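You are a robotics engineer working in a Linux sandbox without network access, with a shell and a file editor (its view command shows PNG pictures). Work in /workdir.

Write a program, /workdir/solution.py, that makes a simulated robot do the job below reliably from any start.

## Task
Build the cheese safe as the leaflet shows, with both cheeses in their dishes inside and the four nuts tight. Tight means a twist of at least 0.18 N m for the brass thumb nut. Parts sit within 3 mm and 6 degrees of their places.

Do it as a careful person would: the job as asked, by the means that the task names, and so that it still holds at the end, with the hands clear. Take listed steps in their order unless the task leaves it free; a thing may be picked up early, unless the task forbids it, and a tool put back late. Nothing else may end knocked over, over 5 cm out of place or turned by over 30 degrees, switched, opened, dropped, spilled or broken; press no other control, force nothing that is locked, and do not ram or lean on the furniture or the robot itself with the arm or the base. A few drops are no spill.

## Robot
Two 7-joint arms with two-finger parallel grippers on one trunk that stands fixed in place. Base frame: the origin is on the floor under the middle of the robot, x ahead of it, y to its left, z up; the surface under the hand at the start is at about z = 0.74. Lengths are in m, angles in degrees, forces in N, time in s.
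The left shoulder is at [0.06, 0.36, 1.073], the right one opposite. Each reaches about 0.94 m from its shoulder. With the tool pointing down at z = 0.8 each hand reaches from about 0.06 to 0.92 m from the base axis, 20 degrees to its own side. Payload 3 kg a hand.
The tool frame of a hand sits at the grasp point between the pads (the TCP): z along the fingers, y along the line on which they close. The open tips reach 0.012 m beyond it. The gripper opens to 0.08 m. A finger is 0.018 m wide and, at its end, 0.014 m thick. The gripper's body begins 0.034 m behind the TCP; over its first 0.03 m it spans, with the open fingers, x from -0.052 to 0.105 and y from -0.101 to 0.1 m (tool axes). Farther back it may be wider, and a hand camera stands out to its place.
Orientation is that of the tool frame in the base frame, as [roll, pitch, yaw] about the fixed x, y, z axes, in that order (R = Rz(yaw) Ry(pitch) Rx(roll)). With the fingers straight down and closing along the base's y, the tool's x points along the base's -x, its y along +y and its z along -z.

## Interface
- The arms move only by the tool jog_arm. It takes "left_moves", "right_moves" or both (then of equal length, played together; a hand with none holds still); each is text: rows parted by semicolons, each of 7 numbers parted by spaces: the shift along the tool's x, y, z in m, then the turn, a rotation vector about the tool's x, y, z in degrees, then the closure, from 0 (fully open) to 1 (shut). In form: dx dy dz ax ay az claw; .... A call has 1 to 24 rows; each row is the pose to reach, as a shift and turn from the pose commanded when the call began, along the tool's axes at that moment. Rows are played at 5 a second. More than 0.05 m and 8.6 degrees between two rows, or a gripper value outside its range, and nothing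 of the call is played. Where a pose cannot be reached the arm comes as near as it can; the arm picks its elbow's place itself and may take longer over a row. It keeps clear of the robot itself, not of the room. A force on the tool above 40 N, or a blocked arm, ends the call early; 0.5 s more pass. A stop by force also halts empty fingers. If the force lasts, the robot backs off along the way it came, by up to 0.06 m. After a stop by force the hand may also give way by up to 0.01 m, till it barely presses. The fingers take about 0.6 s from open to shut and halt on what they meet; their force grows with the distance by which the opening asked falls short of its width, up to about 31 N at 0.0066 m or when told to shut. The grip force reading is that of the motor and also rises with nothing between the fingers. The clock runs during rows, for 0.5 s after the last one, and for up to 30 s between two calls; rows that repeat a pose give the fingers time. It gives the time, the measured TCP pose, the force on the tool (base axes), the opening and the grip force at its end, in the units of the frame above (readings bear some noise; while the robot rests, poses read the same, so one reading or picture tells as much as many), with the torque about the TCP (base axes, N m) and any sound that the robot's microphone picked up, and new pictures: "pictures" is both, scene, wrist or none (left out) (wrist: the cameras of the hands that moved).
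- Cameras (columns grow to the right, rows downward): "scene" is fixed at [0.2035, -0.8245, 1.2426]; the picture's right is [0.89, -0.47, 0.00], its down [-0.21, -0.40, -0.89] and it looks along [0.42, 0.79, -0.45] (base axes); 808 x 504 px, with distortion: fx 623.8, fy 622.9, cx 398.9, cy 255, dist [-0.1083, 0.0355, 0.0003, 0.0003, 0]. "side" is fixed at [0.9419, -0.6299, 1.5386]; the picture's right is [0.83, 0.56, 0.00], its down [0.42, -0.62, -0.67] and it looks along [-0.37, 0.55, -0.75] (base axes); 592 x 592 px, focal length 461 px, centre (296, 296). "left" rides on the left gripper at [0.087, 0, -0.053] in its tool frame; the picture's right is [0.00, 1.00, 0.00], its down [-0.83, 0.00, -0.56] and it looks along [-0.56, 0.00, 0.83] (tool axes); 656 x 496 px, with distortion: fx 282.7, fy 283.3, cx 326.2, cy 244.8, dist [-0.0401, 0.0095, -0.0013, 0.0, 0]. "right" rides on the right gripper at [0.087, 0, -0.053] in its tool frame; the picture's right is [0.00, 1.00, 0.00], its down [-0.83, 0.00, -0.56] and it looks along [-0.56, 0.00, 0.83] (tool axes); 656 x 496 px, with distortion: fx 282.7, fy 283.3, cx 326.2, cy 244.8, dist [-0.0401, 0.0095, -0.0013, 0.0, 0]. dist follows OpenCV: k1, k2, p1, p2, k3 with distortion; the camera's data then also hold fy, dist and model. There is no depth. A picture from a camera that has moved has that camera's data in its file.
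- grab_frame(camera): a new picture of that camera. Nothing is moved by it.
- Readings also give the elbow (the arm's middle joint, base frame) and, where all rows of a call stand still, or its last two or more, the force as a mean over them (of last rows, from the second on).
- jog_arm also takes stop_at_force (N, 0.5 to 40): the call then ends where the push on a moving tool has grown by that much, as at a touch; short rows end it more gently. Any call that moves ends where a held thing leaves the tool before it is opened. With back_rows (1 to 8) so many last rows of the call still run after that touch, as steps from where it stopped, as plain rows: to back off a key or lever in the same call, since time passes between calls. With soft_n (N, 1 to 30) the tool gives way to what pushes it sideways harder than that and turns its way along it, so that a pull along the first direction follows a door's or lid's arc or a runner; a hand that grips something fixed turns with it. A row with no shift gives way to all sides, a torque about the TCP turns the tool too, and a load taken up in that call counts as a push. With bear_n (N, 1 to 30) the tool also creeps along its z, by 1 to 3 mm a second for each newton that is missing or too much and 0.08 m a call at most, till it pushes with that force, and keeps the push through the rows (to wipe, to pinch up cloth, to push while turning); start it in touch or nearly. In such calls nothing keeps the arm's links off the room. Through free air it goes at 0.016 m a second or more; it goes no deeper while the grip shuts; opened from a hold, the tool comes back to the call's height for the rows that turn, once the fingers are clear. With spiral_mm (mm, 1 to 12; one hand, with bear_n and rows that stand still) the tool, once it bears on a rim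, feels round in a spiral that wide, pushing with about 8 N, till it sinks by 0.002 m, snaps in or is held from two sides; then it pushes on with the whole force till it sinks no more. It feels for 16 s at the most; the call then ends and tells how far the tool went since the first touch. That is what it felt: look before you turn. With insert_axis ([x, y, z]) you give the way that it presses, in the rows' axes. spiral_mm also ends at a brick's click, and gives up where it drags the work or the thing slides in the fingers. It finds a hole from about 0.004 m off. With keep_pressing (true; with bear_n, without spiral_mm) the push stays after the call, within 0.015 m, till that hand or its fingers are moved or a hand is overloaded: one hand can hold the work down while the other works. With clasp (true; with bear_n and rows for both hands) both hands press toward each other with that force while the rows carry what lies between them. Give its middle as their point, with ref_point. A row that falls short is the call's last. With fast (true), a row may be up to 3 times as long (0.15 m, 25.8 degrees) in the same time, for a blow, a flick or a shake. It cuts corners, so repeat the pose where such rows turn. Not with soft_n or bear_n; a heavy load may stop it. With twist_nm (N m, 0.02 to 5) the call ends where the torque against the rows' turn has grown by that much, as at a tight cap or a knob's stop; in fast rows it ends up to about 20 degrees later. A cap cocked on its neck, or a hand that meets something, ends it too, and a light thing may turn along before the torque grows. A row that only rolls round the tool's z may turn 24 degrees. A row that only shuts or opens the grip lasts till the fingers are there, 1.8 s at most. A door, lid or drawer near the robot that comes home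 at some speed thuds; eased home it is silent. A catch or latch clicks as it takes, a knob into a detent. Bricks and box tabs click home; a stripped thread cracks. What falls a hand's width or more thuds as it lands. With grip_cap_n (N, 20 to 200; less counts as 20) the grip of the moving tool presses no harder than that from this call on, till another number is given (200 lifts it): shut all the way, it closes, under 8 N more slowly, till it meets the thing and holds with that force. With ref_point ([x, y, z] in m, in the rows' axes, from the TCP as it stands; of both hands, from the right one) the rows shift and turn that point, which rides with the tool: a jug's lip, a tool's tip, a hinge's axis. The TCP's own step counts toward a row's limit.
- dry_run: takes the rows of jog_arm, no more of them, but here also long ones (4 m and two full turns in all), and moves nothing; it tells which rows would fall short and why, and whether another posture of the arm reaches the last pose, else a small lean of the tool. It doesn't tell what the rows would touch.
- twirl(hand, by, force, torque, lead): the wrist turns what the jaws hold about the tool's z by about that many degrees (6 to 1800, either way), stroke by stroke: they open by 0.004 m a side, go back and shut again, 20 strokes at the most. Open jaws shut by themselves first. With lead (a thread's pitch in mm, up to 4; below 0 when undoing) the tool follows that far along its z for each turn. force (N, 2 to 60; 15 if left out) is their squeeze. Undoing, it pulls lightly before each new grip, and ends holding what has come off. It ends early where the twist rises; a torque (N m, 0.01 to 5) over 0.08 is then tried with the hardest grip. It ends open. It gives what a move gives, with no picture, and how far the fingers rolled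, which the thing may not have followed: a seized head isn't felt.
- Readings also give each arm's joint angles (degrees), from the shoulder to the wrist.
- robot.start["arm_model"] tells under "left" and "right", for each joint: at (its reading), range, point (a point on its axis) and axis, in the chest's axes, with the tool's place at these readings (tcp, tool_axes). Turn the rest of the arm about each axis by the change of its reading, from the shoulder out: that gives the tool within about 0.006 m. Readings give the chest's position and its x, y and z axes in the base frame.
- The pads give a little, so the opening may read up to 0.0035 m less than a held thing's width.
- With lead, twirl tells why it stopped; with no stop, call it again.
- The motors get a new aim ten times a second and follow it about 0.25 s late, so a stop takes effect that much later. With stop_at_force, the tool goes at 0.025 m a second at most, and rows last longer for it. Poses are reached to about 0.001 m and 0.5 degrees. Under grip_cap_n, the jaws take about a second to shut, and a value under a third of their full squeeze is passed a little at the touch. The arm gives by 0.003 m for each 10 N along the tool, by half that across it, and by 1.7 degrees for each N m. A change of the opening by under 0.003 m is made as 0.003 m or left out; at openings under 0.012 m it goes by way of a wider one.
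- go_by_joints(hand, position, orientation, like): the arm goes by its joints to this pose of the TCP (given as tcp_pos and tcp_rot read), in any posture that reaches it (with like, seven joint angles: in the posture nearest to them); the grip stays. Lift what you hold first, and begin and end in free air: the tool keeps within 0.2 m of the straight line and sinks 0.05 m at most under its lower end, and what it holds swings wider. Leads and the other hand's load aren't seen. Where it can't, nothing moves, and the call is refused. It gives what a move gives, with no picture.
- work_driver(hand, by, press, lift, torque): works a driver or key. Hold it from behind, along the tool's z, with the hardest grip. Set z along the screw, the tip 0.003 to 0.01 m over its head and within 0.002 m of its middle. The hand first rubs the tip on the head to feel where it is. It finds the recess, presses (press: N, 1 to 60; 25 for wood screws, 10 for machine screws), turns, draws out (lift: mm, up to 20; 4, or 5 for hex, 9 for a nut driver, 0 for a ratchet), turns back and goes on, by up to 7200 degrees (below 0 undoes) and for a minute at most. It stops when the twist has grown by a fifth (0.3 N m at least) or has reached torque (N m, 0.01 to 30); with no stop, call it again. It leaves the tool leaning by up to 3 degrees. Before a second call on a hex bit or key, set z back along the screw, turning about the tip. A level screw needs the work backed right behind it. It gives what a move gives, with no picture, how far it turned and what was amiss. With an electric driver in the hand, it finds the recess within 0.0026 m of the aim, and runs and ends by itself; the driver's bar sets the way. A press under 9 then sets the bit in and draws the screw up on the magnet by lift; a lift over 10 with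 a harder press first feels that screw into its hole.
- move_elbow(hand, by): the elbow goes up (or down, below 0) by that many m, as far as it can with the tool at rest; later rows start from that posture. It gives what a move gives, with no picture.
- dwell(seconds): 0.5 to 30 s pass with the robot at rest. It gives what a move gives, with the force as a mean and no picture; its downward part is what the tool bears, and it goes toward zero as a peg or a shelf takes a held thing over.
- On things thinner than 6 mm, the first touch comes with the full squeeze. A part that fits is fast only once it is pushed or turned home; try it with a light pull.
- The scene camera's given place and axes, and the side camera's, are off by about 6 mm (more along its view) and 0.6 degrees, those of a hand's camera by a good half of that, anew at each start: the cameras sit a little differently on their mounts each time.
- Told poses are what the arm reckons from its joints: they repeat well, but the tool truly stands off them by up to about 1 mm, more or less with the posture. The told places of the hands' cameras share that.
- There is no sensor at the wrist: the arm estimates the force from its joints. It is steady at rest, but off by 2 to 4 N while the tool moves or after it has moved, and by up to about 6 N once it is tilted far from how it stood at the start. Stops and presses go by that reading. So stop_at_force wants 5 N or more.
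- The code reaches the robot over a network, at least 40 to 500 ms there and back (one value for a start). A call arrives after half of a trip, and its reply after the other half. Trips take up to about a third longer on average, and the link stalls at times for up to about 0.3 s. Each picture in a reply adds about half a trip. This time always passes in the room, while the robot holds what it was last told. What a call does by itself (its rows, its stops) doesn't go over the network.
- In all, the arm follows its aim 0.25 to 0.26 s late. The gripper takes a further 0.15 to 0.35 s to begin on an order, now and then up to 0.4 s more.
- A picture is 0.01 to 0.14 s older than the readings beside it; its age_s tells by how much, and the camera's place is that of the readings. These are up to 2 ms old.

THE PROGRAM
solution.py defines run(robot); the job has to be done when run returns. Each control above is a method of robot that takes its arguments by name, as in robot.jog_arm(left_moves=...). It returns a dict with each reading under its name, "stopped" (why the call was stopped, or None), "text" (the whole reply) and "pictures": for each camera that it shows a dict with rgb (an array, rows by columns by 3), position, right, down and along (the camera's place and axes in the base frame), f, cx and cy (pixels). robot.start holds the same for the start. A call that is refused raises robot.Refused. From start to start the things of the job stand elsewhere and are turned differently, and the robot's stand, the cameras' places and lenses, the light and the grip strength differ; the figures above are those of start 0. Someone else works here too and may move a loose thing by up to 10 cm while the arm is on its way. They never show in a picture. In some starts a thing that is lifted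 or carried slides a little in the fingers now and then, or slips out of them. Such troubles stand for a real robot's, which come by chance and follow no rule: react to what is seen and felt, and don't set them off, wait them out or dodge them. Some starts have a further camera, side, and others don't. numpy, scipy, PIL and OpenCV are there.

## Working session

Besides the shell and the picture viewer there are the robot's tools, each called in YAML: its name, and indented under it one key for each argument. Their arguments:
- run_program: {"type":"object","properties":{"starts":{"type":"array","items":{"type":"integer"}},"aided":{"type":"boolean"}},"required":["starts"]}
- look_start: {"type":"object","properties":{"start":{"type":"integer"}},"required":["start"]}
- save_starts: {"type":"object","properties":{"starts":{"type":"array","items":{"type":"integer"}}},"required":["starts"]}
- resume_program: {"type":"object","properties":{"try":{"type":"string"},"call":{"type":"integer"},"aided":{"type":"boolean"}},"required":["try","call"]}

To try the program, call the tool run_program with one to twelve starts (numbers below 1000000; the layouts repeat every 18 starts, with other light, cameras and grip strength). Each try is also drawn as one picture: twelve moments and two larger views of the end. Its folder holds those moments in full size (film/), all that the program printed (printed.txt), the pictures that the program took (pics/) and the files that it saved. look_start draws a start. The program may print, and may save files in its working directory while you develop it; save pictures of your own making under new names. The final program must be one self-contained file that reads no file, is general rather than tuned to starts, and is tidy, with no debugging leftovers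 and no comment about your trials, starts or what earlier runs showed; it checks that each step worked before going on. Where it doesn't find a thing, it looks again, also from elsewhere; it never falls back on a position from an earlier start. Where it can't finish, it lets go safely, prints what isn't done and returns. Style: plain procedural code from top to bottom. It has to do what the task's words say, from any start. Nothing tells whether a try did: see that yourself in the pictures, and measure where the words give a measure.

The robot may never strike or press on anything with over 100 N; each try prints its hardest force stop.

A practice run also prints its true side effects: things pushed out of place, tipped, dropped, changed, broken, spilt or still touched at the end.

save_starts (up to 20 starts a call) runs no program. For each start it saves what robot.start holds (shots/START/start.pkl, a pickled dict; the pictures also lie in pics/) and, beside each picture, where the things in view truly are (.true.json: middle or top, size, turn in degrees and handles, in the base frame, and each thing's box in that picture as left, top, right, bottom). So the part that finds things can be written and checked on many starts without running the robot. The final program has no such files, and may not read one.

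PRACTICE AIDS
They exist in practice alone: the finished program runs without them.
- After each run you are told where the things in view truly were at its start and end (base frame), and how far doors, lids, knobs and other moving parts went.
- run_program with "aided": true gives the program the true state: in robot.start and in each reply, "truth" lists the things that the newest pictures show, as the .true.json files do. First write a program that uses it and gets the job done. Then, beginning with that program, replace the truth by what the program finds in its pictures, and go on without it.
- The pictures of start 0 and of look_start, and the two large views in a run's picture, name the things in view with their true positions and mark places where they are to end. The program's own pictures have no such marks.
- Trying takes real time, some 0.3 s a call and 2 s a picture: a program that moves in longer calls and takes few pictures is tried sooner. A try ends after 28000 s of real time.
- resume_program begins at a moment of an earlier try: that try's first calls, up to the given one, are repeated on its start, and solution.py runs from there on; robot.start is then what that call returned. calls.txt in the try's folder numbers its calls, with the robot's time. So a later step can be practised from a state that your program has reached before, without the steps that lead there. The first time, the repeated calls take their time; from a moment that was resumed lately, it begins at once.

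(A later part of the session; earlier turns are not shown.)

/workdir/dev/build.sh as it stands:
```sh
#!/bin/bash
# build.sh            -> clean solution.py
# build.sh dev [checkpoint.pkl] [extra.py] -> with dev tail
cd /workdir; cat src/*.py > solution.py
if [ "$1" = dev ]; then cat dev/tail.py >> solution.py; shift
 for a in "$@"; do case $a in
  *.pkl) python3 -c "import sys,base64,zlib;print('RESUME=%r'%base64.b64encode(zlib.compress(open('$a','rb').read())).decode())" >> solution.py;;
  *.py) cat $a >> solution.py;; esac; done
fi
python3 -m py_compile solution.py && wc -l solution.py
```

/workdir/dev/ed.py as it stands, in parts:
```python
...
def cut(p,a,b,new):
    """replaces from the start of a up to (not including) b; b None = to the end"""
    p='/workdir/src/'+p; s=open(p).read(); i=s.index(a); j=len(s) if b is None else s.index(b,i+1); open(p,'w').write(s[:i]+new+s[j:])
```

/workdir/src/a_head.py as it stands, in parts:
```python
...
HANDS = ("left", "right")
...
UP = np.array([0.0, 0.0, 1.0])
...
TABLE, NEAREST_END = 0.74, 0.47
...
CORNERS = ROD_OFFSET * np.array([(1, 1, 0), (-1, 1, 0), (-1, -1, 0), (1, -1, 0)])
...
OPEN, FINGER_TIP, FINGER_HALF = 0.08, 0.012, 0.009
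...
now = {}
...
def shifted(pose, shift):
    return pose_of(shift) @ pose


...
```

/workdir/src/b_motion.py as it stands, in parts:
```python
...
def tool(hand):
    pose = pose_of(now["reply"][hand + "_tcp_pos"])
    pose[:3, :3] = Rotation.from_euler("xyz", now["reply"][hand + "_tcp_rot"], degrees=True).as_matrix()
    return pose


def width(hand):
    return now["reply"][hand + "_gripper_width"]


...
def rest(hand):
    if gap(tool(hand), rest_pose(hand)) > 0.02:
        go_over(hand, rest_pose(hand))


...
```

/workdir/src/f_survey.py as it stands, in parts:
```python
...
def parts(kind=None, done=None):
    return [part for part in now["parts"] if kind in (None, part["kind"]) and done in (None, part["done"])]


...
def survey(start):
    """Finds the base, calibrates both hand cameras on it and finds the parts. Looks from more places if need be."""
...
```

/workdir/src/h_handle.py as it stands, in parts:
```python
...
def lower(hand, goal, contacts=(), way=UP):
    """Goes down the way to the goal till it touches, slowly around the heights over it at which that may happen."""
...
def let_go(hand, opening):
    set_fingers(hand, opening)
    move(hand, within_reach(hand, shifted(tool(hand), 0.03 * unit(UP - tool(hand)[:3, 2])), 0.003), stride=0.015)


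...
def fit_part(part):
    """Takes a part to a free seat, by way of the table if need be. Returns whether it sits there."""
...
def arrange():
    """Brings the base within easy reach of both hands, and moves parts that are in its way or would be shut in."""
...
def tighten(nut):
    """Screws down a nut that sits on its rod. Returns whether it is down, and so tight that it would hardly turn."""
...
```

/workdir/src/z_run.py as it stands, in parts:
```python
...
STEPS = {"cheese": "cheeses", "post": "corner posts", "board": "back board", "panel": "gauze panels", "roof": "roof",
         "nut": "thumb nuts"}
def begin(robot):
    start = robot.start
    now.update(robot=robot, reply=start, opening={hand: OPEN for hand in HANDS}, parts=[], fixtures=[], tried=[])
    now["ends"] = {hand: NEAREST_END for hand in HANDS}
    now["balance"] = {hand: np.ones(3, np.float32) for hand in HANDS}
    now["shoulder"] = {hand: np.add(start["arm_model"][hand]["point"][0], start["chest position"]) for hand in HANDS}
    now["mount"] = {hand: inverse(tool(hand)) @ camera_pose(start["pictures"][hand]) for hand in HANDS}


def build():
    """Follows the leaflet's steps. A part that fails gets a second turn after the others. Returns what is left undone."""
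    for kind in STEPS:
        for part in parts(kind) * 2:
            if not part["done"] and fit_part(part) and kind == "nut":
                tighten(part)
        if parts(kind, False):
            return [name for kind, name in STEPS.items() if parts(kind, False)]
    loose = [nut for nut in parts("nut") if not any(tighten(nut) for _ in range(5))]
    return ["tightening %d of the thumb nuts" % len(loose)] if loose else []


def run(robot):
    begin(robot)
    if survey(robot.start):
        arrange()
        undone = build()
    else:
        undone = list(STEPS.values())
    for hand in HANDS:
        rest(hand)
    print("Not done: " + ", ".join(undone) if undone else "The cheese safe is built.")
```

```bash
cd /workdir; cat src/e_search.py
```

```text
# ---------------------------------------------------------------- finding things on the table

TOPS = {"base": 0.0, "leaflet": 0.0, "stand": HOLDER_FLOOR + POST_LENGTH, "rack": HOLDER_FLOOR + PANEL_HEIGHT,
        "roof": ROOF_THICK, "cheese": CHEESE_HEIGHT, "nut": NUT_HEIGHT}
LEAST_LIKENESS = {"base": 0.5, "leaflet": 0.35, "stand": 0.4, "rack": 0.4, "roof": 0.6, "cheese": 0.35, "nut": 0.45}
WORKSPACE = ((0.2, -0.75), (1.1, 0.75))
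CELL = 0.002


def grid_over(area):
    xs, ys = (np.arange(low, high, CELL) for low, high in zip(*area))
    return np.stack(np.meshgrid(xs, ys, [TABLE], indexing="ij"), -1)[:, :, 0]


def plan_view(view, grid, height, solids=()):
    """The view as it falls on a level plane, and how much it is worth at each place there."""
    points, eye = grid + height * UP, eye_of(view)[:3, 3]
    colours, inside = colours_at(view, points)
    behind = hidden(eye, points[::3, ::3], view["solids"] + list(solids), 0.002)
    behind = ndimage.binary_dilation(behind).repeat(3, 0).repeat(3, 1)[:grid.shape[0], :grid.shape[1]]
    rays = points - eye
    steep = np.maximum(0, -unit(rays)[..., 2] - 0.3)
    return colours, (inside & ~behind) * steep / np.maximum(np.linalg.norm(rays, axis=-1), 0.3)


def blend(views, grid, height, measure, solids=()):
    """The mean over the views of some measure of their plan views."""
    total, worth = 0.0, 0.05
    for view in views:
        colours, weight = plan_view(view, grid, height, solids)
        total, worth = total + measure(colours) * weight, worth + weight
    return (total / worth).astype(np.float32)


def stencil(size, angle=0.0):
    """Coordinates of the cells around a place, along axes turned by the angle."""
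    x, y = np.meshgrid(*[np.arange(-round(size / CELL), round(size / CELL) + 1) * CELL] * 2, indexing="ij")
    cos, sin = np.cos(np.radians(angle)), np.sin(np.radians(angle))
    return cos * x + sin * y, cos * y - sin * x


def correlate(picture, weights):
    return cv2.filter2D(picture.astype(np.float32), -1, weights.astype(np.float32), borderType=cv2.BORDER_CONSTANT)


def stand_out(picture, inside, around):
    return correlate(picture, inside / inside.sum() - around / around.sum())


def edge_directions(colours):
    """Cosine and sine of twice the direction across the edges, counted from the first axis, and the edges' power."""
    logs = np.log(colours + 10)
    dx, dy = (cv2.Sobel(logs, cv2.CV_32F, *order) / 8 for order in ((0, 1), (1, 0)))
    power = (dx * dx + dy * dy).sum(2) + 0.03 ** 2
    return (dx * dx - dy * dy).sum(2) / power, 2 * (dx * dy).sum(2) / power, power


def roundness(colours, radius):
    """How much of a circle of this radius shows around each place."""
    cosine, sine, _ = edge_directions(colours)
    x, y = stencil(radius + 2 * CELL)
    band = np.exp(-0.5 * ((np.hypot(x, y) - radius) / (0.6 * CELL)) ** 2)
    doubled = 2 * np.arctan2(y, x)
    return (correlate(cosine, band * np.cos(doubled)) + correlate(sine, band * np.sin(doubled))) / band.sum()


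def nut_likeness(colours):
    radius = np.hypot(*stencil(NUT_RADIUS))
    hole = -stand_out(np.log(colours.sum(2) + 30), radius < 0.003, (radius > 0.006) & (radius < 0.011))
    return roundness(colours, NUT_RADIUS) * (0.6 + np.clip(hole, 0, 0.6)) * (1 - greenness(colours))


def cheese_likeness(colours):
    radius = np.hypot(*stencil(CHEESE_RADIUS))
    inside = (radius < 0.018) / (radius < 0.018).sum()
    yellow = (paleness(colours) < 0.3) & (colours[..., 1] > 0.72 * colours[..., 0])
    return roundness(colours, CHEESE_RADIUS - 0.001) * correlate(yellow, inside)


def pattern(kind, angle):
    """The cells that the thing covers when seen from above, and those around it."""
    u, v = stencil(0.27 if kind == "leaflet" else 0.17, angle)
    along, across = np.abs(u), np.abs(v)
    square = np.maximum(along, across)
    if kind == "base":
        dish = np.hypot(along - DISH_RADIUS, across)
        return dish < DISH_RADIUS - 0.002, (dish > DISH_RADIUS + 0.004) & (square < 0.08)
    if kind == "stand":
        post = np.maximum(np.abs(np.abs(along - POST_PITCH) - POST_PITCH / 2), across)
        return post < POST_HALF, (post > POST_HALF + 0.004) & (post < POST_PITCH / 2)
    if kind == "rack":
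        across = np.minimum(across, np.abs(across - PANEL_PITCH))
        return ((along < PANEL_HALF) & (across < 0.003),
                (along < PANEL_HALF + 0.02) & (across < 0.022) & ((across > 0.009) | (along > PANEL_HALF + 0.003)))
    if kind == "leaflet":
        return ((along < LEAFLET_HALF) & (v > 0) & (v < 0.03),
                (along < LEAFLET_HALF + 0.05) & (v > -0.015) & (v < np.where(along > LEAFLET_HALF + 0.005, 0.03, -0.003)))
    return square < ROOF_HALF, (square > ROOF_HALF + 0.004) & (square < ROOF_HALF + 0.016)


def likeness(kind, views, grid, solids):
    """Maps of how well the thing matches at each place, one for each turn of it that is tried."""
    if kind in ("nut", "cheese"):
        return [(0, blend(views, grid, TOPS[kind], nut_likeness if kind == "nut" else cheese_likeness, solids))]
    if kind == "leaflet":
        paper, wood = (blend(views, grid, 0.0, measure, solids) for measure in (paleness, woodness))
        patterns = ((angle, *pattern(kind, angle)) for angle in range(0, 360, 4))
        return ((angle, correlate(paper, inside / inside.sum()) * correlate(wood, around / around.sum()))
                for angle, inside, around in patterns)
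    if kind == "base":
        picture = blend(views, grid, DISH_RIM, lambda colours: paleness(colours) * (1 - greenness(colours)))
    elif kind == "stand":
        picture = np.min([blend(views, grid, TOPS[kind] - drop, greenness) for drop in (0.002, 0.04, 0.08)], 0)
    else:
        picture = blend(views, grid, TOPS[kind] - 0.002, greenness)
    angles = range(0, 90 if kind == "roof" else 180, 6 if kind == "base" else 2)
    return ((angle, stand_out(picture, *pattern(kind, angle))) for angle in angles)


def search(kind, views, count, area=WORKSPACE, solids=()):
    """The places most like the thing, outside the given boxes, the best first."""
    grid = grid_over(area)
    scores, angles = np.zeros(grid.shape[:2]), np.zeros(grid.shape[:2])
    for angle, score in likeness(kind, views, grid, solids):
        angles[score > scores] = angle
        scores = np.maximum(scores, score)
    scores[floor_distance(solids, grid) < 0.005] = 0
    places = []
    while len(places) < count and scores.max() > LEAST_LIKENESS[kind]:
        best = np.unravel_index(np.argmax(scores), scores.shape)
        places.append(pose_of(grid[best] + TOPS[kind] * UP, angles[best]))
        scores[floor_distance(body(kind, places[-1]), grid) < 0.02] = 0
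    return places


def scan_near(views, shape, pose, span, step, solids):
    """The best match within the span of the pose, and within two steps of its turn."""
    turns = [pose @ turned(z=turn) for turn in np.unique(step * np.arange(-2, 3))]
    shifts = np.array([(x, y, 0) for x, y in itertools.product(np.linspace(-span, span, 17), repeat=2)])
    return scan(views, shape, turns, shifts, solids)


def scan_wide(views, shape, pose, solids):
    """A rough match within a hand's length of the pose."""
    turns = [pose @ turned(z=turn) for turn in range(-20, 21, 4)]
    shifts = np.array([(x, y, 0) for x, y in itertools.product(np.linspace(-0.12, 0.12, 49), repeat=2)])
    return scan(views, lambda eye: shape(eye)[::2], turns, shifts, solids, 3)


def standing(kind, views, pose, solids=(), span=0.008):
    """Fits a part that keeps the height and the lean of the pose given, and stands within the span of it."""
    step, level = {"nut": 0, "cheese": 0, "post": 3}.get(kind, 1), pose_of(pose[:3, 3])
    shape = moved(OUTLINES[kind], inverse(level) @ pose)
    found, share = fit(views, shape, scan_near(views, shape, level, span, step, solids),
                       (0.002, 0.002, 0.001 * (kind == "roof"), 0, 0, step), (3, 2, 1.5), solids)
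    return found @ inverse(level) @ pose, share


def handle_along_x(views, roof):
    """The roof's pose, turned so that x runs along its handle."""
    bar = np.array([[(x, 0, HANDLE_HEIGHT) for x in np.linspace(-0.025, 0.025, 11)]])
    turns = [roof, roof @ turned(z=90)]
    return min(turns, key=lambda turn: sum((greenness(colours) * inside).sum() for colours, inside in
                                           (colours_at(view, apply(turn, bar)) for view in views)))


def grooves_along_xy(view, post):
    """The post's pose, turned so that its grooves face x and y."""
    def patch(x, y):
        spots = np.array([[(x + dx, y + dy, 0) for dx in (-0.001, 0, 0.001) for dy in (-0.001, 0, 0.001)]])
        return np.log(colours_at(view, apply(post, spots))[0][0] + 10)

    paint = np.median(np.vstack([patch(x, y) for x in (-0.009, 0.009) for y in (-0.009, 0.009)]), 0)
    odd = [np.abs(patch(x, y) - paint).mean() for x, y in ((0.009, 0), (0, 0.009), (-0.009, 0), (0, -0.009))]
    return post @ turned(z=np.degrees(np.arctan2(np.sign(odd[1] - odd[3]), np.sign(odd[0] - odd[2]))) - 45)


def right_way_up(view, post):
    """The post's pose, flipped if it stands on its head. The seam beside its bore runs along y on top, along x below."""
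    lines = np.array([[(x, y, 0) for y in np.linspace(-0.011, -0.006, 8)] for x in np.linspace(-0.0075, -0.001, 27)])
    lights = (np.log(colours_at(view, apply(post, spots))[0] + 10).mean((1, 2)) for spots in (lines, lines[..., [1, 0, 2]]))
    along_y, along_x = ((np.minimum(light[:-12], light[12:]) - light[6:-6]).max() for light in lights)
    return post @ flip_of("post") if along_x > along_y + 0.05 else post


def board_beside(views, panels):
    """The back board stands in the rack's last slot, at one end of the row of gauze panels."""
    ends = [panel @ pose_of((0, y, 0)) for panel, y in ((panels[0], -PANEL_PITCH), (panels[-1], PANEL_PITCH))]
    solids = [solid for panel in panels for solid in body("panel", panel)]
    return max(ends, key=lambda end: standing("board", views, end, solids, 0.002)[1])


def find_table(views, solids=()):
    """Maps how far each place lies inside the table's edge, and notes how far the table goes to each side."""
    grid = grid_over(WORKSPACE)
    top = (blend(views, grid, 0.0, woodness) > 0.4) | (floor_distance(solids, grid) < 0.03)
    top = ndimage.binary_fill_holes(ndimage.binary_opening(ndimage.binary_closing(top, iterations=4), iterations=8))
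    now["margin"] = ndimage.distance_transform_edt(top) * CELL
    across = grid[0, top.mean(0) > 0.2, 1]
    now["ends"] = {hand: np.max(across * SIDE[hand], initial=NEAREST_END) for hand in HANDS}


def look_up(values, points):
    """The values of a map of the workspace under the points."""
    cells = ((np.asarray(points)[..., :2] - WORKSPACE[0]) / CELL).round().astype(int)
    cells = np.clip(cells, 0, np.array(values.shape) - 1)
    return values[cells[..., 0], cells[..., 1]]


def margin_at(points):
    return look_up(now["margin"], points)
```

```bash
cd /workdir; cat > dev/e1.py <<'E'
exec(open('dev/ed.py').read())
cut('z_run.py','def build():','@@END@@' ,'') if False else None
s=open('src/z_run.py').read()
s=s[:s.index('def build():')]+'''def build():
    """Follows the leaflet's steps as far as they succeed. A part that fails gets a second turn after the others."""
    for kind in STEPS:
        for part in parts(kind) * 2:
            if not part["done"] and fit_part(part) and kind == "nut":
                tighten(part)
        if parts(kind, False):
            return
    now["tight"] = sum(any(tighten(nut) for _ in range(5)) for nut in parts("nut"))


def withdraw(hand):
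    """Lowers what the hand may still hold till it rests on something, lets go of it and takes the hand clear."""
    if now["opening"][hand] == 0 and width(hand) > 0.003:
        lower(hand, shifted(tool(hand), (TABLE + FINGER_TIP - tool(hand)[2, 3]) * UP))
        let_go(hand, min(OPEN, width(hand) + 0.02))
    rest(hand)


def run(robot):
    begin(robot)
    try:
        if survey(robot.start):
            arrange()
            build()
    except robot.Refused as reason:
        print("The robot refused a call:", reason)
    for hand in HANDS:
        withdraw(hand)
    undone = [name for kind, name in STEPS.items() if parts(kind, False) or not parts(kind)]
    if now["tight"] < len(CORNERS):
        undone.append("tightening %d of the nuts" % (len(CORNERS) - now["tight"]))
    print("Not done: " + ", ".join(undone) if undone else "The cheese safe is built.")
'''
s=s.replace('''    now.update(robot=robot, reply=start, opening={hand: OPEN for hand in HANDS}, parts=[], fixtures=[], tried=[])
''','''    now.update(robot=robot, reply=start, parts=[], fixtures=[], tried=[], tight=0)
    now["opening"] = {hand: OPEN for hand in HANDS}
''')
open('src/z_run.py','w').write(s)
E
python3 dev/e1.py; git mv 2>/dev/null; mv src/i_lost.py src/fa_lost.py; mv src/f_survey.py src/f0_survey.py; ls src; cat src/*.py > /tmp/all.py; awk 'length>120{print FILENAME":"FNR": "length}' src/*.py; cat dev/ed.py; grep -ln "i_lost\|f_survey" dev/*
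```

```text
a_head.py
b_motion.py
c_vision.py
d_shapes.py
e_search.py
f0_survey.py
fa_lost.py
g_plan.py
h_handle.py
z_run.py
src/a_head.py:28: 123
src/a_head.py:155: 121
src/b_motion.py:112: 122
src/b_motion.py:133: 125
src/c_vision.py:10: 121
src/c_vision.py:108: 127
src/d_shapes.py:92: 121
src/e_search.py:97: 122
src/e_search.py:179: 121
src/e_search.py:181: 124
src/f0_survey.py:65: 123
src/fa_lost.py:32: 121
src/fa_lost.py:98: 121
src/fa_lost.py:124: 121
src/fa_lost.py:134: 123
src/fa_lost.py:156: 122
src/g_plan.py:130: 121
src/g_plan.py:212: 121
src/g_plan.py:240: 124
src/g_plan.py:277: 126
src/h_handle.py:34: 124
src/h_handle.py:82: 121
src/h_handle.py:185: 122
src/h_handle.py:242: 123
src/h_handle.py:365: 124
src/h_handle.py:396: 124
def sub(p,a,b):
    p='/workdir/src/'+p; s=open(p).read(); assert s.count(a)==1,(p,a,s.count(a)); open(p,'w').write(s.replace(a,b))
def cut(p,a,b,new):
    """replaces from the start of a up to (not including) b; b None = to the end"""
    p='/workdir/src/'+p; s=open(p).read(); i=s.index(a); j=len(s) if b is None else s.index(b,i+1); open(p,'w').write(s[:i]+new+s[j:])grep: dev/cases: Is a directory
```

```bash
cd /workdir; dev/build.sh dev
```

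```text
2135 solution.py
```

run_program:
  starts: [500,501,502,503,504,505]

```text
start 500: the program ran to its end; ended at 1589 s after 418 calls; force stops 0; side effects: none; picture: runs/033_start500/film.png
truly, at the start (base frame, m): cheese safe base middle [0.682, -0.042, 0.813], turned -6.0 degrees; corner post middle [0.433, 0.31, 0.802], turned -78.0 degrees; corner post middle [0.445, 0.254, 0.802], turned -78.0 degrees; corner post middle [0.457, 0.197, 0.802], turned 12.0 degrees; corner post middle [0.47, 0.14, 0.802], turned 102.0 degrees; gauze panel middle [0.603, 0.304, 0.798], turned -101.0 degrees; gauze panel middle [0.65, 0.295, 0.798], turned -101.0 degrees; gauze panel middle [0.697, 0.286, 0.798], turned -101.0 degrees; back board middle [0.744, 0.276, 0.798], turned -101.0 degrees; small cured cheese middle [0.302, -0.236, 0.759], turned 129.0 degrees; small cured cheese middle [0.403, -0.1, 0.759], turned -15.0 degrees; cheese safe roof middle [0.683, -0.272, 0.758], turned -89.0 degrees; brass thumb nut middle [0.526, -0.533, 0.748], turned -129.0 degrees; brass thumb nut middle [0.445, -0.252, 0.748], turned 9.0 degrees; brass thumb nut middle [0.821, 0.252, 0.748], turned -120.0 degrees; brass thumb nut middle [0.518, -0.005, 0.748], turned 12.0 degrees
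truly, at the end (base frame, m): cheese safe base middle [0.58, -0.026, 0.813], turned -6.0 degrees; corner post middle [0.654, -0.116, 0.812], turned 85.0 degrees; corner post middle [0.506, 0.063, 0.812], turned -96.0 degrees; corner post middle [0.49, -0.1, 0.812], turned -6.0 degrees; corner post middle [0.67, 0.048, 0.812], turned 175.0 degrees; gauze panel middle [0.573, -0.108, 0.814], turned -6.0 degrees; gauze panel middle [0.661, -0.034, 0.814], turned -96.0 degrees; gauze panel middle [0.499, -0.018, 0.814], turned -95.0 degrees; back board middle [0.587, 0.055, 0.814], turned -6.0 degrees; small cured cheese middle [0.612, -0.028, 0.783], turned 72.0 degrees; small cured cheese middle [0.549, -0.023, 0.783], turned 10.0 degrees; cheese safe roof middle [0.58, -0.025, 0.88], turned 175.0 degrees; brass thumb nut middle [0.491, -0.099, 0.88], turned -113.0 degrees; brass thumb nut middle [0.67, 0.048, 0.88], turned 3.0 degrees; brass thumb nut middle [0.507, 0.064, 0.88], turned 144.0 degrees; brass thumb nut middle [0.654, -0.115, 0.88], turned -26.0 degrees
The cheese safe is built.
[26] ease nut lean 0 -> 0 cost 4.1
[71] find_again cheese [ 303.7 -235.4  778. ]
[80]   -> True [ 356.1 -300.1  757.8] lean 0 []
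[268]   insert nut False [0.4 0.4 7. ] [-0.5 -1.9  0.4]
[275] jog_arm STOPPED stopped in row 2 (right hand): it sank and bears again, or is held from two sides; the commanded pose is now the measured one
[349]   insert nut False [0.6 0.2 7.2] [-0.5  2.3  1.7]
END t=1589 calls 418 views 82 cpu 66

start 501: the program ran to its end; ended at 1399 s after 350 calls; force stops 0; side effects: none; picture: runs/033_start501/film.png
truly, at the start (base frame, m): cheese safe base middle [0.495, -0.011, 0.813], turned -104.0 degrees; corner post middle [0.569, 0.338, 0.802], turned -115.0 degrees; corner post middle [0.544, 0.285, 0.802], turned -115.0 degrees; corner post middle [0.52, 0.232, 0.802], turned -25.0 degrees; corner post middle [0.496, 0.18, 0.802], turned 65.0 degrees; gauze panel middle [0.692, 0.253, 0.798], turned -114.0 degrees; gauze panel middle [0.736, 0.234, 0.798], turned -114.0 degrees; gauze panel middle [0.779, 0.214, 0.798], turned -114.0 degrees; back board middle [0.823, 0.195, 0.798], turned -114.0 degrees; small cured cheese middle [0.699, 0.003, 0.759], turned 141.0 degrees; small cured cheese middle [0.433, -0.258, 0.759], turned -30.0 degrees; cheese safe roof middle [0.744, -0.303, 0.758], turned -88.0 degrees; brass thumb nut middle [0.617, -0.504, 0.748], turned -130.0 degrees; brass thumb nut middle [0.823, -0.444, 0.748], turned 29.0 degrees; brass thumb nut middle [0.861, 0.053, 0.748], turned 176.0 degrees; brass thumb nut middle [0.7, -0.071, 0.748], turned -165.0 degrees
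truly, at the end (base frame, m): cheese safe base middle [0.492, -0.006, 0.813], turned -103.0 degrees; corner post middle [0.553, -0.105, 0.812], turned 76.0 degrees; corner post middle [0.431, 0.092, 0.812], turned -103.0 degrees; corner post middle [0.394, -0.068, 0.812], turned -13.0 degrees; corner post middle [0.59, 0.055, 0.812], turned 167.0 degrees; gauze panel middle [0.474, -0.086, 0.814], turned -13.0 degrees; gauze panel middle [0.572, -0.025, 0.814], turned -103.0 degrees; gauze panel middle [0.511, 0.073, 0.814], turned -13.0 degrees; back board middle [0.413, 0.012, 0.814], turned -103.0 degrees; small cured cheese middle [0.499, 0.026, 0.783], turned -157.0 degrees; small cured cheese middle [0.485, -0.039, 0.783], turned 2.0 degrees; cheese safe roof middle [0.492, -0.008, 0.88], turned -103.0 degrees; brass thumb nut middle [0.393, -0.068, 0.88], turned -118.0 degrees; brass thumb nut middle [0.59, 0.055, 0.88], turned 23.0 degrees; brass thumb nut middle [0.43, 0.092, 0.88], turned 58.0 degrees; brass thumb nut middle [0.553, -0.105, 0.88], turned -148.0 degrees
The cheese safe is built.
[26] ease nut lean 0 None
[26] set_aside nut FAILED
END t=1399 calls 350 views 69 cpu 42

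start 502: the program ran to its end; ended at 1622 s after 449 calls; force stops 0; side effects: none; picture: runs/033_start502/film.png
truly, at the start (base frame, m): cheese safe base middle [0.44, -0.086, 0.813], turned 4.0 degrees; corner post middle [0.481, 0.314, 0.802], turned -122.0 degrees; corner post middle [0.451, 0.265, 0.802], turned -122.0 degrees; corner post middle [0.42, 0.215, 0.802], turned -32.0 degrees; corner post middle [0.389, 0.166, 0.802], turned 58.0 degrees; gauze panel middle [0.629, 0.103, 0.798], turned -61.0 degrees; gauze panel middle [0.671, 0.126, 0.798], turned -61.0 degrees; gauze panel middle [0.714, 0.149, 0.798], turned -61.0 degrees; back board middle [0.756, 0.172, 0.798], turned -61.0 degrees; small cured cheese middle [0.441, -0.513, 0.759], turned -139.0 degrees; small cured cheese middle [0.487, -0.404, 0.759], turned -53.0 degrees; cheese safe roof middle [0.714, -0.316, 0.758], turned -88.0 degrees; brass thumb nut middle [0.535, -0.25, 0.748], turned -60.0 degrees; brass thumb nut middle [0.621, -0.483, 0.748], turned 91.0 degrees; brass thumb nut middle [0.583, -0.097, 0.748], turned -93.0 degrees; brass thumb nut middle [0.805, -0.047, 0.748], turned 102.0 degrees
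truly, at the end (base frame, m): cheese safe base middle [0.439, -0.088, 0.813], turned 3.0 degrees; corner post middle [0.362, -0.174, 0.812], turned 3.0 degrees; corner post middle [0.516, -0.001, 0.812], turned -176.0 degrees; corner post middle [0.353, -0.011, 0.812], turned -87.0 degrees; corner post middle [0.526, -0.165, 0.812], turned 94.0 degrees; gauze panel middle [0.445, -0.17, 0.814], turned -177.0 degrees; gauze panel middle [0.358, -0.093, 0.814], turned -87.0 degrees; gauze panel middle [0.521, -0.083, 0.814], turned -87.0 degrees; back board middle [0.435, -0.007, 0.814], turned -176.0 degrees; small cured cheese middle [0.473, -0.087, 0.783], turned 135.0 degrees; small cured cheese middle [0.407, -0.09, 0.783], turned -95.0 degrees; cheese safe roof middle [0.438, -0.088, 0.88], turned -177.0 degrees; brass thumb nut middle [0.526, -0.165, 0.88], turned -98.0 degrees; brass thumb nut middle [0.64, -0.487, 0.752], turned 79.0 degrees; brass thumb nut middle [0.516, -0.001, 0.88], turned -49.0 degrees; brass thumb nut middle [0.362, -0.175, 0.88], turned -179.0 degrees
Not done: thumb nuts, tightening 4 of the nuts
[26] ease nut lean 0 -> 0 cost 3.6
[51] SLIP cheese 6.2s [array([ 439.9, -158.6, 1018.7])]
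[54] find_again cheese [ 439.8 -158.3 1032.7]
[71]   -> True [ 441.7 -307.4  757.6] lean 0 []
[73] find_again cheese [ 441.6 -307.4  776.6]
[80]   -> True [ 441.6 -307.3  757.6] lean 0 []
[329] SLIP nut 2.5s [array([ 620.7, -483. ,  811. ])]
[332] find_again nut [ 620.8 -483.2  811.5]
[360]   -> True [803.9 -45.3 750.4] lean 14 []
[373]   insert nut False [0.5 0.5 6.9] [-2.6  1.   0.9]
[396] find_again nut [804.8 -47.2 756. ]
[420]   -> False [804.8 -47.2 748. ] lean 0 []
[420] fit_part nut FAILED
[420] find_again nut [804.8 -47.2 756. ]
[447]   -> False [804.8 -47.2 748. ] lean 0 []
[447] fit_part nut FAILED
END t=1622 calls 449 views 116 cpu 487

start 503: the program ran to its end; ended at 1407 s after 404 calls; force stops 0; side effects: none; picture: runs/033_start503/film.png
truly, at the start (base frame, m): cheese safe base middle [0.665, -0.078, 0.813], turned -88.0 degrees; corner post middle [0.567, 0.288, 0.802], turned -95.0 degrees; corner post middle [0.562, 0.23, 0.802], turned -95.0 degrees; corner post middle [0.557, 0.172, 0.802], turned -5.0 degrees; corner post middle [0.551, 0.114, 0.802], turned 85.0 degrees; gauze panel middle [0.699, 0.248, 0.798], turned -113.0 degrees; gauze panel middle [0.743, 0.229, 0.798], turned -113.0 degrees; gauze panel middle [0.787, 0.211, 0.798], turned -113.0 degrees; back board middle [0.832, 0.192, 0.798], turned -113.0 degrees; small cured cheese middle [0.495, -0.154, 0.759], turned 133.0 degrees; small cured cheese middle [0.665, -0.532, 0.759], turned -129.0 degrees; cheese safe roof middle [0.719, -0.331, 0.758], turned -96.0 degrees; brass thumb nut middle [0.444, -0.4, 0.748], turned 66.0 degrees; brass thumb nut middle [0.536, -0.609, 0.748], turned -48.0 degrees; brass thumb nut middle [0.468, -0.245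, 0.748], turned -9.0 degrees; brass thumb nut middle [0.812, 0.049, 0.748], turned -37.0 degrees
truly, at the end (base frame, m): cheese safe base middle [0.564, -0.038, 0.813], turned -88.0 degrees; corner post middle [0.649, -0.119, 0.812], turned 91.0 degrees; corner post middle [0.485, -0.123, 0.812], turned 3.0 degrees; corner post middle [0.48, 0.041, 0.812], turned -88.0 degrees; corner post middle [0.645, 0.046, 0.812], turned -179.0 degrees; gauze panel middle [0.567, -0.12, 0.814], turned -179.0 degrees; gauze panel middle [0.564, 0.044, 0.814], turned 1.0 degrees; gauze panel middle [0.483, -0.04, 0.814], turned -89.0 degrees; back board middle [0.646, -0.036, 0.814], turned -89.0 degrees; small cured cheese middle [0.565, -0.071, 0.783], turned 176.0 degrees; small cured cheese middle [0.564, -0.006, 0.783], turned -67.0 degrees; cheese safe roof middle [0.565, -0.039, 0.88], turned -89.0 degrees; brass thumb nut middle [0.649, -0.118, 0.88], turned 81.0 degrees; brass thumb nut middle [0.644, 0.046, 0.88], turned -9.0 degrees; brass thumb nut middle [0.485, -0.123, 0.88], turned -10.0 degrees; brass thumb nut middle [0.48, 0.041, 0.88], turned -25.0 degrees
The cheese safe is built.
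[26] ease cheese lean 0 -> 0 cost 2.0
[56] ease nut lean 0 -> 0 cost 6.6
[354]   insert nut False [-0.2 -0.6  7.5] [-0.1  0.3  0.3]
[361] jog_arm STOPPED stopped in row 2 (right hand): it sank and bears again, or is held from two sides; the commanded pose is now the measured one
END t=1407 calls 404 views 76 cpu 48

start 504: the program ran to its end; ended at 1767 s after 494 calls; force stops 0; side effects: none; picture: runs/033_start504/film.png
truly, at the start (base frame, m): cheese safe base middle [0.648, 0.02, 0.813], turned -86.0 degrees; corner post middle [0.528, 0.373, 0.802], turned -98.0 degrees; corner post middle [0.52, 0.316, 0.802], turned -98.0 degrees; corner post middle [0.512, 0.258, 0.802], turned -8.0 degrees; corner post middle [0.503, 0.201, 0.802], turned 82.0 degrees; gauze panel middle [0.747, 0.24, 0.798], turned -79.0 degrees; gauze panel middle [0.794, 0.249, 0.798], turned -79.0 degrees; gauze panel middle [0.841, 0.258, 0.798], turned -79.0 degrees; back board middle [0.888, 0.267, 0.798], turned -79.0 degrees; small cured cheese middle [0.576, -0.201, 0.759], turned 151.0 degrees; small cured cheese middle [0.618, -0.286, 0.759], turned 86.0 degrees; cheese safe roof middle [0.795, -0.26, 0.758], turned -90.0 degrees; brass thumb nut middle [0.454, -0.313, 0.748], turned 54.0 degrees; brass thumb nut middle [0.645, -0.432, 0.748], turned -113.0 degrees; brass thumb nut middle [0.846, -0.058, 0.748], turned 8.0 degrees; brass thumb nut middle [0.848, 0.02, 0.748], turned 100.0 degrees
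truly, at the end (base frame, m): cheese safe base middle [0.528, 0.021, 0.813], turned -86.0 degrees; corner post middle [0.616, -0.055, 0.812], turned 94.0 degrees; corner post middle [0.44, 0.096, 0.812], turned -85.0 degrees; corner post middle [0.453, -0.067, 0.812], turned 5.0 degrees; corner post middle [0.604, 0.11, 0.812], turned -176.0 degrees; gauze panel middle [0.535, -0.06, 0.814], turned -175.0 degrees; gauze panel middle [0.522, 0.103, 0.814], turned 5.0 degrees; gauze panel middle [0.447, 0.014, 0.814], turned -86.0 degrees; back board middle [0.61, 0.028, 0.814], turned -86.0 degrees; small cured cheese middle [0.527, 0.055, 0.783], turned -175.0 degrees; small cured cheese middle [0.531, -0.009, 0.783], turned 15.0 degrees; cheese safe roof middle [0.527, 0.021, 0.88], turned -86.0 degrees; brass thumb nut middle [0.616, -0.054, 0.88], turned -96.0 degrees; brass thumb nut middle [0.453, -0.067, 0.88], turned -94.0 degrees; brass thumb nut middle [0.44, 0.097, 0.88], turned 29.0 degrees; brass thumb nut middle [0.604, 0.109, 0.88], turned -139.0 degrees
The cheese safe is built.
[38] ease nut lean 0 -> 0 cost 6.2
[56] ease nut lean 0 -> 0 cost 7.8
[276] SLIP nut 5.6s [array([ 507.2, -102.7, 1020.4])]
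[279] find_again nut [ 507.3 -102.8 1021.4]
[295]   -> True [ 404.2 -208.8  747.6] lean 179 []
[295] ease nut lean 179 -> 108 cost 9.7
[313] find_again nut [ 534.3 -225.1  751.9]
[320]   -> True [ 540.  -236.2  753.1] lean 90 []
[320] ease nut lean 90 -> 18 cost 9.8
[336] find_again nut [ 538.5 -291.9  758.6]
[345]   -> True [ 542.5 -287.4  748.6] lean 0 []
[357]   insert nut False [ 0.5 -0.7  3.2] [-0.2 -1.2  1. ]
[364] jog_arm STOPPED stopped in row 2 (right hand): it sank and bears again, or is held from two sides; the commanded pose is now the measured one
[389]   insert nut False [0.7 0.4 7. ] [ 0.  -1.5  0.1]
END t=1766 calls 494 views 95 cpu 68

start 505: the program ran to its end; ended at 2266 s after 631 calls; force stops 0; side effects: none; picture: runs/033_start505/film.png
truly, at the start (base frame, m): cheese safe base middle [0.688, 0.061, 0.813], turned 9.0 degrees; corner post middle [0.779, -0.302, 0.802], turned 94.0 degrees; corner post middle [0.775, -0.244, 0.802], turned 94.0 degrees; corner post middle [0.772, -0.186, 0.802], turned -176.0 degrees; corner post middle [0.768, -0.128, 0.802], turned -86.0 degrees; gauze panel middle [0.612, -0.215, 0.798], turned 85.0 degrees; gauze panel middle [0.564, -0.211, 0.798], turned 85.0 degrees; gauze panel middle [0.516, -0.207, 0.798], turned 85.0 degrees; back board middle [0.469, -0.203, 0.798], turned 85.0 degrees; small cured cheese middle [0.846, 0.24, 0.759], turned 5.0 degrees; small cured cheese middle [0.752, 0.396, 0.759], turned -49.0 degrees; cheese safe roof middle [0.576, 0.326, 0.758], turned -88.0 degrees; brass thumb nut middle [0.746, 0.243, 0.748], turned -163.0 degrees; brass thumb nut middle [0.694, 0.488, 0.748], turned -6.0 degrees; brass thumb nut middle [0.511, 0.089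, 0.748], turned -43.0 degrees; brass thumb nut middle [0.388, -0.206, 0.748], turned -127.0 degrees
truly, at the end (base frame, m): cheese safe base middle [0.589, 0.027, 0.813], turned 5.0 degrees; corner post middle [0.678, -0.047, 0.812], turned 95.0 degrees; corner post middle [0.515, -0.061, 0.812], turned 5.0 degrees; corner post middle [0.665, 0.116, 0.812], turned -176.0 degrees; corner post middle [0.501, 0.102, 0.812], turned -85.0 degrees; gauze panel middle [0.509, 0.02, 0.814], turned 95.0 degrees; gauze panel middle [0.671, 0.035, 0.814], turned 94.0 degrees; gauze panel middle [0.583, 0.109, 0.814], turned 5.0 degrees; back board middle [0.596, -0.054, 0.814], turned 5.0 degrees; small cured cheese middle [0.559, 0.024, 0.783], turned -110.0 degrees; small cured cheese middle [0.621, 0.031, 0.783], turned -78.0 degrees; cheese safe roof middle [0.589, 0.026, 0.88], turned 5.0 degrees; brass thumb nut middle [0.514, -0.061, 0.88], turned 132.0 degrees; brass thumb nut middle [0.501, 0.102, 0.88], turned -98.0 degrees; brass thumb nut middle [0.665, 0.116, 0.88], turned -73.0 degrees; brass thumb nut middle [0.678, -0.048, 0.88], turned 106.0 degrees
The cheese safe is built.
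[26] ease nut lean 0 -> 0 cost 3.9
[54] ease nut lean 0 -> 0 cost 6.0
[63] SLIP nut 4.6s [array([ 464. , -259.1, 1019.2])]
[66] find_again nut [ 464.1 -259.2 1018. ]
[82]   -> True [ 319.9 -229.   747.5] lean 179 []
[82] ease nut lean 179 -> 180 cost 7.5
[84] jog_arm STOPPED stopped in row 3 (right hand): the arm was blocked; the commanded pose is now the measured one
[84] ['the right forearm leant on something, up to 11 N']
[84] ease nut lean 179 -> 180 cost 9.5
[87] jog_arm STOPPED stopped in row 9 (right hand): the arm was blocked; the commanded pose is now the measured one
[87] ['the right forearm leant on something, up to 26 N']
[87] ease nut lean 179 -> 180 cost 13.0
[103] find_again nut [ 440.2 -389.8  739.3]
[110]   -> True [ 440.2 -390.   746.3] lean 179 []
[110] ease nut lean 179 -> 108 cost 17.8
[126] find_again nut [ 374.9 -385.2  752.3]
END t=2266 calls 631 views 126 cpu 204
```

```bash
cd /workdir; cut -c1-200 runs/033_start505/events.txt | tail -22; grep -n "^\[8[2-9]\]\|^\[9[0-9]\]" runs/033_start505/log.txt | cut -c1-220 | head -24; grep "^8[0-9] \|^9[0-9] " runs/033_start505/track.txt | cut -c1-200
```

```text
[135] ease nut lean 91 -> 18 cost 27.4
[138] ease nut lean 91 -> 90 cost 19.7
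[155] find_again nut [ 668.5 -391.3  751.9]
[162]   -> True [ 659.7 -389.1  751.1] lean 90 []
[162] ease nut lean 90 -> 18 cost 25.5
[178] find_again nut [ 597.7 -389.5  758.4]
[185]   -> True [ 603.7 -390.   746.3] lean 1 []
[185] ease nut lean 1 -> 0 cost 19.2
[265]   insert post False [ 0.3 -0.   3.9] [ 0.5 -0.4  0.1]
[276] not sits post
[290] SLIP post 1.7s [array([ 771.2, -186. ,  877.4])]
[293] grasp failed post
[293] find_again post [ 771.4 -186.1  852. ]
[300]   -> True [ 770.5 -185.9  800.6] lean 0 []
[407] find_again roof [575.8 326.2 750.1]
[414]   -> True [542.6 377.3 744.1] lean 0 []
[424] SLIP roof 1.8s [array([542.2, 376.5, 800.2])]
[427] grasp failed roof
[427] find_again roof [542.5 376.1 749.4]
[434]   -> True [543.2 377.  744.1] lean 0 []
[514]   insert nut False [0.4 0.2 7.4] [0.3 1.  0.9]
[521] jog_arm STOPPED stopped in row 2 (left hand): it sank and bears again, or is held from two sides; the commanded pose is now the measured one
28:[82]   best_fit 0.87
29:[82] EVENT   -> True [ 319.9 -229.   747.5] lean 179 []
30:[82] EVENT ease nut lean 179 -> 180 cost 7.5
31:[82]   plan nut right 180 -180 (0, 62) 7.5 tool tilt 1 -> 0 target [ 560. -390.  740.] lean 180
32:[84] EVENT jog_arm STOPPED stopped in row 3 (right hand): the arm was blocked; the commanded pose is now the measured one
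33:[84] EVENT ['the right forearm leant on something, up to 11 N']
34:[84] jog_arm ['the right forearm leant on something, up to 11 N']
35:[84] EVENT ease nut lean 179 -> 180 cost 9.5
36:[84]   plan nut right 180 180 (0, 36) 9.5 tool tilt 1 -> 0 target [ 560. -390.  740.] lean 180
37:[86] STRAIGHTEN right [-24. -67.  42. 158.  39.  83. -72.] [ 26. -49.   0. 161.   0.  68. -35.]
38:[87] EVENT jog_arm STOPPED stopped in row 9 (right hand): the arm was blocked; the commanded pose is now the measured one
39:[87] EVENT ['the right forearm leant on something, up to 26 N']
40:[87] jog_arm ['the right forearm leant on something, up to 26 N']
41:[87] EVENT ease nut lean 179 -> 180 cost 13.0
42:[87]   plan nut right 150 165 (0, 34) 13.0 tool tilt 15 -> 15 target [ 440. -390.  740.] lean 180
43:[89] STRAIGHTEN right [-26. -68.  43. 158.  40.  84. -73.] [ 26. -49.   0. 161.   0.  68. -36.]
44:[91]    fit standing/<lambda> share 0.75 d [-0.9  0.5  0. ] rot [0. 0. 0.] at [ 320.  -229.4  739.5]
45:[96] set_down nut
46:[98]    fit <genexpr>/<lambda> share 0.80 d [-0.4 -0.   0.7] rot [-0.   0.5  0. ] at [ 440.5 -390.   806.6]
47:[98]    fit <genexpr>/<lambda> share 0.79 d [-2.1 -0.   1.2] rot [-0.  -1.8 -0. ] at [ 440.3 -390.2  807. ]
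80 move r t=183.1 p [ 331.6 -219.8 1019.7] rot [179.9   0.1 -72.4] w 80.0 F [ 0.4 -0.5 -0.7] elbow [ -81 -416 1362] q [ 24 -42   4 164   3  58 -83]
81 move r t=186.1 p [ 349.5 -225.8 1020. ] rot [-179.8    0.2    6.7] w 80.0 F [ 0.3  0.3 -0.7] elbow [ -38 -464 1367] q [  38  -40  -14  162  -10   57 -153]
83 move r t=208.1 p [ 319.8 -229.   890.6] rot [-179.5    0.8 -117.7] w 51.1 F [1.3 0.5 0.8] elbow [ -42 -289 1375] q [ -7 -30  46 174  40  34 -62]
84 move r t=210.1 p [ 320.8 -229.2  827.8] rot [ 180.     0.8 -117.7] w 51.1 F [ 1.4 -0.8  0.8] elbow [ -25 -169 1324] q [-43 -37  92 168  77  38 -86]
85 move r t=226.4 p [ 321.  -229.1 1069.5] rot [-179.8    0.7 -117.9] w 51.1 F [ 0.   0.3 -0.4] elbow [-160 -201 1255] q [-24 -67  42 158  39  83 -72]
86 go_over r t=228.7 p [ 321.  -229.1 1069.1] rot [-179.7    0.5 -118.1] w 51.1 F [ 0.2 -0.4  1.6] elbow [-106 -442 1342] q [ 26 -49   0 161   0  68 -35]
87 move r t=232.4 p [ 320.1 -228.4  826.2] rot [-179.9    0.4 -117.6] w 51.1 F [0.3 1.4 0.9] elbow [ -42 -153 1304] q [-43 -42  93 168  80  43 -87]
88 move r t=248.5 p [ 320.8 -229.6 1069.7] rot [-179.9    0.4 -117.6] w 51.1 F [ 0.1  0.4 -0.3] elbow [-158 -192 1249] q [-26 -68  43 158  40  84 -73]
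89 go_over r t=250.8 p [ 321.3 -229.6 1069.9] rot [-179.9    0.6 -117.6] w 51.1 F [ 0.  -0.3  1.2] elbow [-106 -442 1342] q [ 26 -49   0 161   0  68 -36]
90 move r t=253.8 p [ 318.7 -228.3  806.7] rot [-179.5  -14.8  -87.8] w 51.1 F [ 1.4  0.2 -0.1] elbow [ 139 -322 1387] q [ 19   1   7 168 -40  22 -27]
92 move r t=256.1 p [ 319.3 -228.8  780.7] rot [-179.4  -14.4  -87.9] w 51.1 F [ 0.6  1.1 -0.6] elbow [ 178 -313 1374] q [ 19   8   4 165 -52  18 -17]
93 lower r t=257.8 p [ 320.3 -227.8  756.4] rot [-179.4  -14.4  -87.9] w 51.1 F [2.4 0.9 0.9] elbow [ 210 -302 1357] q [ 21  15   1 162 -62  16  -9]
94 set_fingers r t=259.4 p [ 320.2 -227.9  756.5] rot [-179.4  -14.4  -87.9] w 26.1 F [2.3 1.  1.1] elbow [ 210 -302 1357] q [ 21  15   1 162 -62  16  -9]
95 move r t=260.6 p [ 320.  -228.2  786.6] rot [-179.5  -14.7  -87.9] w 26.1 F [ 0.6  1.2 -1.2] elbow [ 170 -315 1377] q [ 18   7   6 166 -49  19 -20]
96 move r t=261.5 p [ 319.8 -228.4  806.1] rot [-179.6  -14.7  -87.9] w 26.1 F [ 2.2  1.1 -2.9] elbow [ 141 -322 1387] q [ 18   1   8 168 -41  22 -27]
97 move r t=265.6 p [ 440.3 -390.1  807.3] rot [ 179.9  -14.7 -133. ] w 26.1 F [ 1.1  0.3 -1. ] elbow [ 200 -358 1368] q [  5  11  -8 152 -20  29 -31]
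99 move r t=266.8 p [ 440.7 -388.7  787. ] rot [-179.6  -14.5 -132.6] w 26.1 F [ 0.4 -0.3 -1.5] elbow [ 219 -356 1358] q [  6  15  -8 151 -22  25 -29]
```

```bash
cd /workdir; grep -n "^\[3[23456][0-9]\]" runs/033_start502/log.txt | cut -c1-200 | grep -v "fit standing" | head -30; ls runs/033_start502/v3[3-6]*; cat dev/z3.py; cat dev/cases.py
```

```text
179:[321]    fit find_safe/roof_outline share 0.69 d [-0.2  0.1 -1.2] rot [0.  0.  0.1] at [439.7 -86.5 870.8]
180:[321]    fit find_safe/tips_outline share 0.76 d [0.1 0.  0. ] rot [0. 0. 0.] at [440.4 -86.6 738.8]
181:[321]    fit tighten/nut_outline share 0.71 d [-0.1  0.  -0.4] rot [0. 0. 0.] at [517.4   0.2 887.4]
182:[321] tighten nut FAILED
183:[321] CHECKPOINT fit_part nut t=997
184:[321]   plan nut right 30 0 (0, 0) 2.2 tool tilt 0 -> 0 target [353.7  -9.5 893.8] lean 0
186:[329] EVENT SLIP nut 2.5s [array([ 620.7, -483. ,  811. ])]
187:[329] stopped in row 1 (right hand): the held thing left the tool; the commanded pose is now the measured one
188:[330] set_down nut
189:[332]   set_down False [ 0.   0.3 85.6]
190:[332] EVENT find_again nut [ 620.8 -483.2  811.5]
191:[332] CHECKPOINT find_again t=1014
192:[339]   best_fit 0.45
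193:[339]   best_fit 0.50
194:[345]   best_fit 0.45
195:[345]   best_fit 0.58
196:[353]    fit find_safe/roof_outline share 0.71 d [ 0.6  0.6 -0.5] rot [0.  0.  0.2] at [439.3 -86.9 871.5]
197:[353]    fit find_safe/tips_outline share 0.67 d [0.4 0.2 0. ] rot [0. 0. 0.] at [440.4 -86.7 739.5]
198:[353]   best_fit 0.43
199:[353]   best_fit 0.58
200:[360]   best_fit 0.44
201:[360]   best_fit 0.65
202:[360] EVENT   -> True [803.9 -45.3 750.4] lean 14 []
203:[360]   plan nut right 240 12 (0, 1) 3.9 tool tilt 9 -> 12 target [ 363.6 -173.6  894.5] lean 0
runs/033_start502/v334.pkl
runs/033_start502/v336.pkl
runs/033_start502/v339.pkl
runs/033_start502/v341.pkl
runs/033_start502/v342.pkl
runs/033_start502/v344.pkl
runs/033_start502/v345.pkl
runs/033_start502/v348.pkl
runs/033_start502/v350.pkl
runs/033_start502/v353.pkl
runs/033_start502/v355.pkl
runs/033_start502/v357.pkl
runs/033_start502/v360.pkl
runs/033_start502/v364.pkl
exec(open('/workdir/dev/off.py').read())
ims=[]
for f in sys.argv[1:]:
    s,n=f.split(':'); g=[x for x in sorted(glob.glob('runs/%s/v*.pkl'%s)) if int(x[-7:-4])<=int(n)][-3:]
    for x in g:
        v=lv(x); ims.append(cv2.resize((255*(np.clip(v['rgb'][:,:,::-1],0,255)/255.)**0.75).astype(np.uint8),None,fx=.9,fy=.9,interpolation=cv2.INTER_AREA))
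sheet(ims,3)
# cases.py mk | loc PATTERN : library of dropped parts
exec(open('/workdir/dev/off.py').read())
import os
def pic(v): return (255*(np.clip(v['rgb'][:,:,::-1],0,255)/255.)**0.85).astype(np.uint8)
def case(f):
    d=pickle.load(open(f,'rb')); now.update(d['now']); now['margin']=now['margin'].astype(np.float32); now['tried']=[]
    for v in d['views']: v['rgb']=v['rgb'].astype(np.float32)
    d['part']=now['parts'][d['index']]; d['name']=os.path.basename(f)[:-4]; return d
def save(name,st,index,views,truth,src):
    for p in st['parts']: p.setdefault('lost',False)
    pickle.dump(dict(now=st,index=index,views=views,truth=truth,src=src),open('/workdir/dev/cases/%s_%s.pkl'%(st['parts'][index]['kind'],name),'wb'))
def found(d): return pickle.load(open('/workdir/dev/cases/%s.loc'%d['name'],'rb'))
if sys.argv[1:2]==['mk21']:
    for f in sorted(glob.glob('runs/021_*/drop*.pkl')):
        d=pickle.load(open(f,'rb')); D=os.path.dirname(f); n=os.path.basename(f)[4:7]; cp=pickle.load(open(D+'/cp%s.pkl'%n,'rb'))
        homes=[v for v in (pickle.load(open(g,'rb')) for g in sorted(glob.glob(D+'/v0[34]*.pkl'))) if v['now']['parts']][0]['now']['parts']
        p=d['part']; p['lost']=True; cp['parts'].append(p)
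        for k in set(h['kind'] for h in homes):
            hs=[h['pose'] for h in homes if h['kind']==k]; ps=[q for q in cp['parts'] if q['kind']==k]
            for q in sorted(ps,key=lambda q:min(np.linalg.norm(q['pose']-h) for h in hs)):
                i=int(np.argmin([np.linalg.norm((q['pose']-h)[:2,3]) for h in hs])); q['home']=hs.pop(i)
        save(D.split('start')[1]+'_'+n,cp,len(cp['parts'])-1,d['views'],None,(D,int(n)))
if sys.argv[1:2]==['mk']:
    import re
    for D in sorted(glob.glob('runs/%s_*'%sys.argv[2])):
        L=open(D+'/log.txt').read()
        for a,b in re.findall(r'\[(\d+)\] CHECKPOINT find_again.*?\[(\d+)\] EVENT   ->',L,re.S):
            cp=pickle.load(open(D+'/cp%03d.pkl'%int(a),'rb')); vs=[pickle.load(open(g,'rb')) for g in sorted(glob.glob(D+'/v*.pkl')) if int(a)<int(g[-7:-4])<=int(b)]
            p=vs[0]['locals'].get('part'); i=[k for k,q in enumerate(cp['parts']) if p is not None and np.allclose(q['pose'],p['pose'])]
            if i: save(D.split('start')[1]+'_%03d'%int(a),cp,i[0],[{k:x for k,x in v.items() if k not in('now','locals')} for v in vs[:3]],vs[2]['truth'],(D,int(a)))
if sys.argv[1:2]==['loc']:
    _bf=best_fit
    def best_fit(*a):
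        r=_bf(*a); LOG.append(r[1]); return r
    for f in sorted(sum([glob.glob('dev/cases/%s*.pkl'%k) for k in sys.argv[2:]],[])):
        d=case(f); p=d['part']; LOG=[]; t=time.time()
        if gap(p['pose'],now['base'])<0.15: find_safe(d['views'][-1])
        q=locate(p,d['views']); pickle.dump(q,open(f[:-4]+'.loc','wb'))
        print(d['name'],'%.0fs'%(time.time()-t),np.round(LOG,2),None if q is None else 'lean %.0f z %.0f'%(lean_of(q),((q@middle_of(p['kind']))[2,3]-TABLE)*1e3),flush=True)
```

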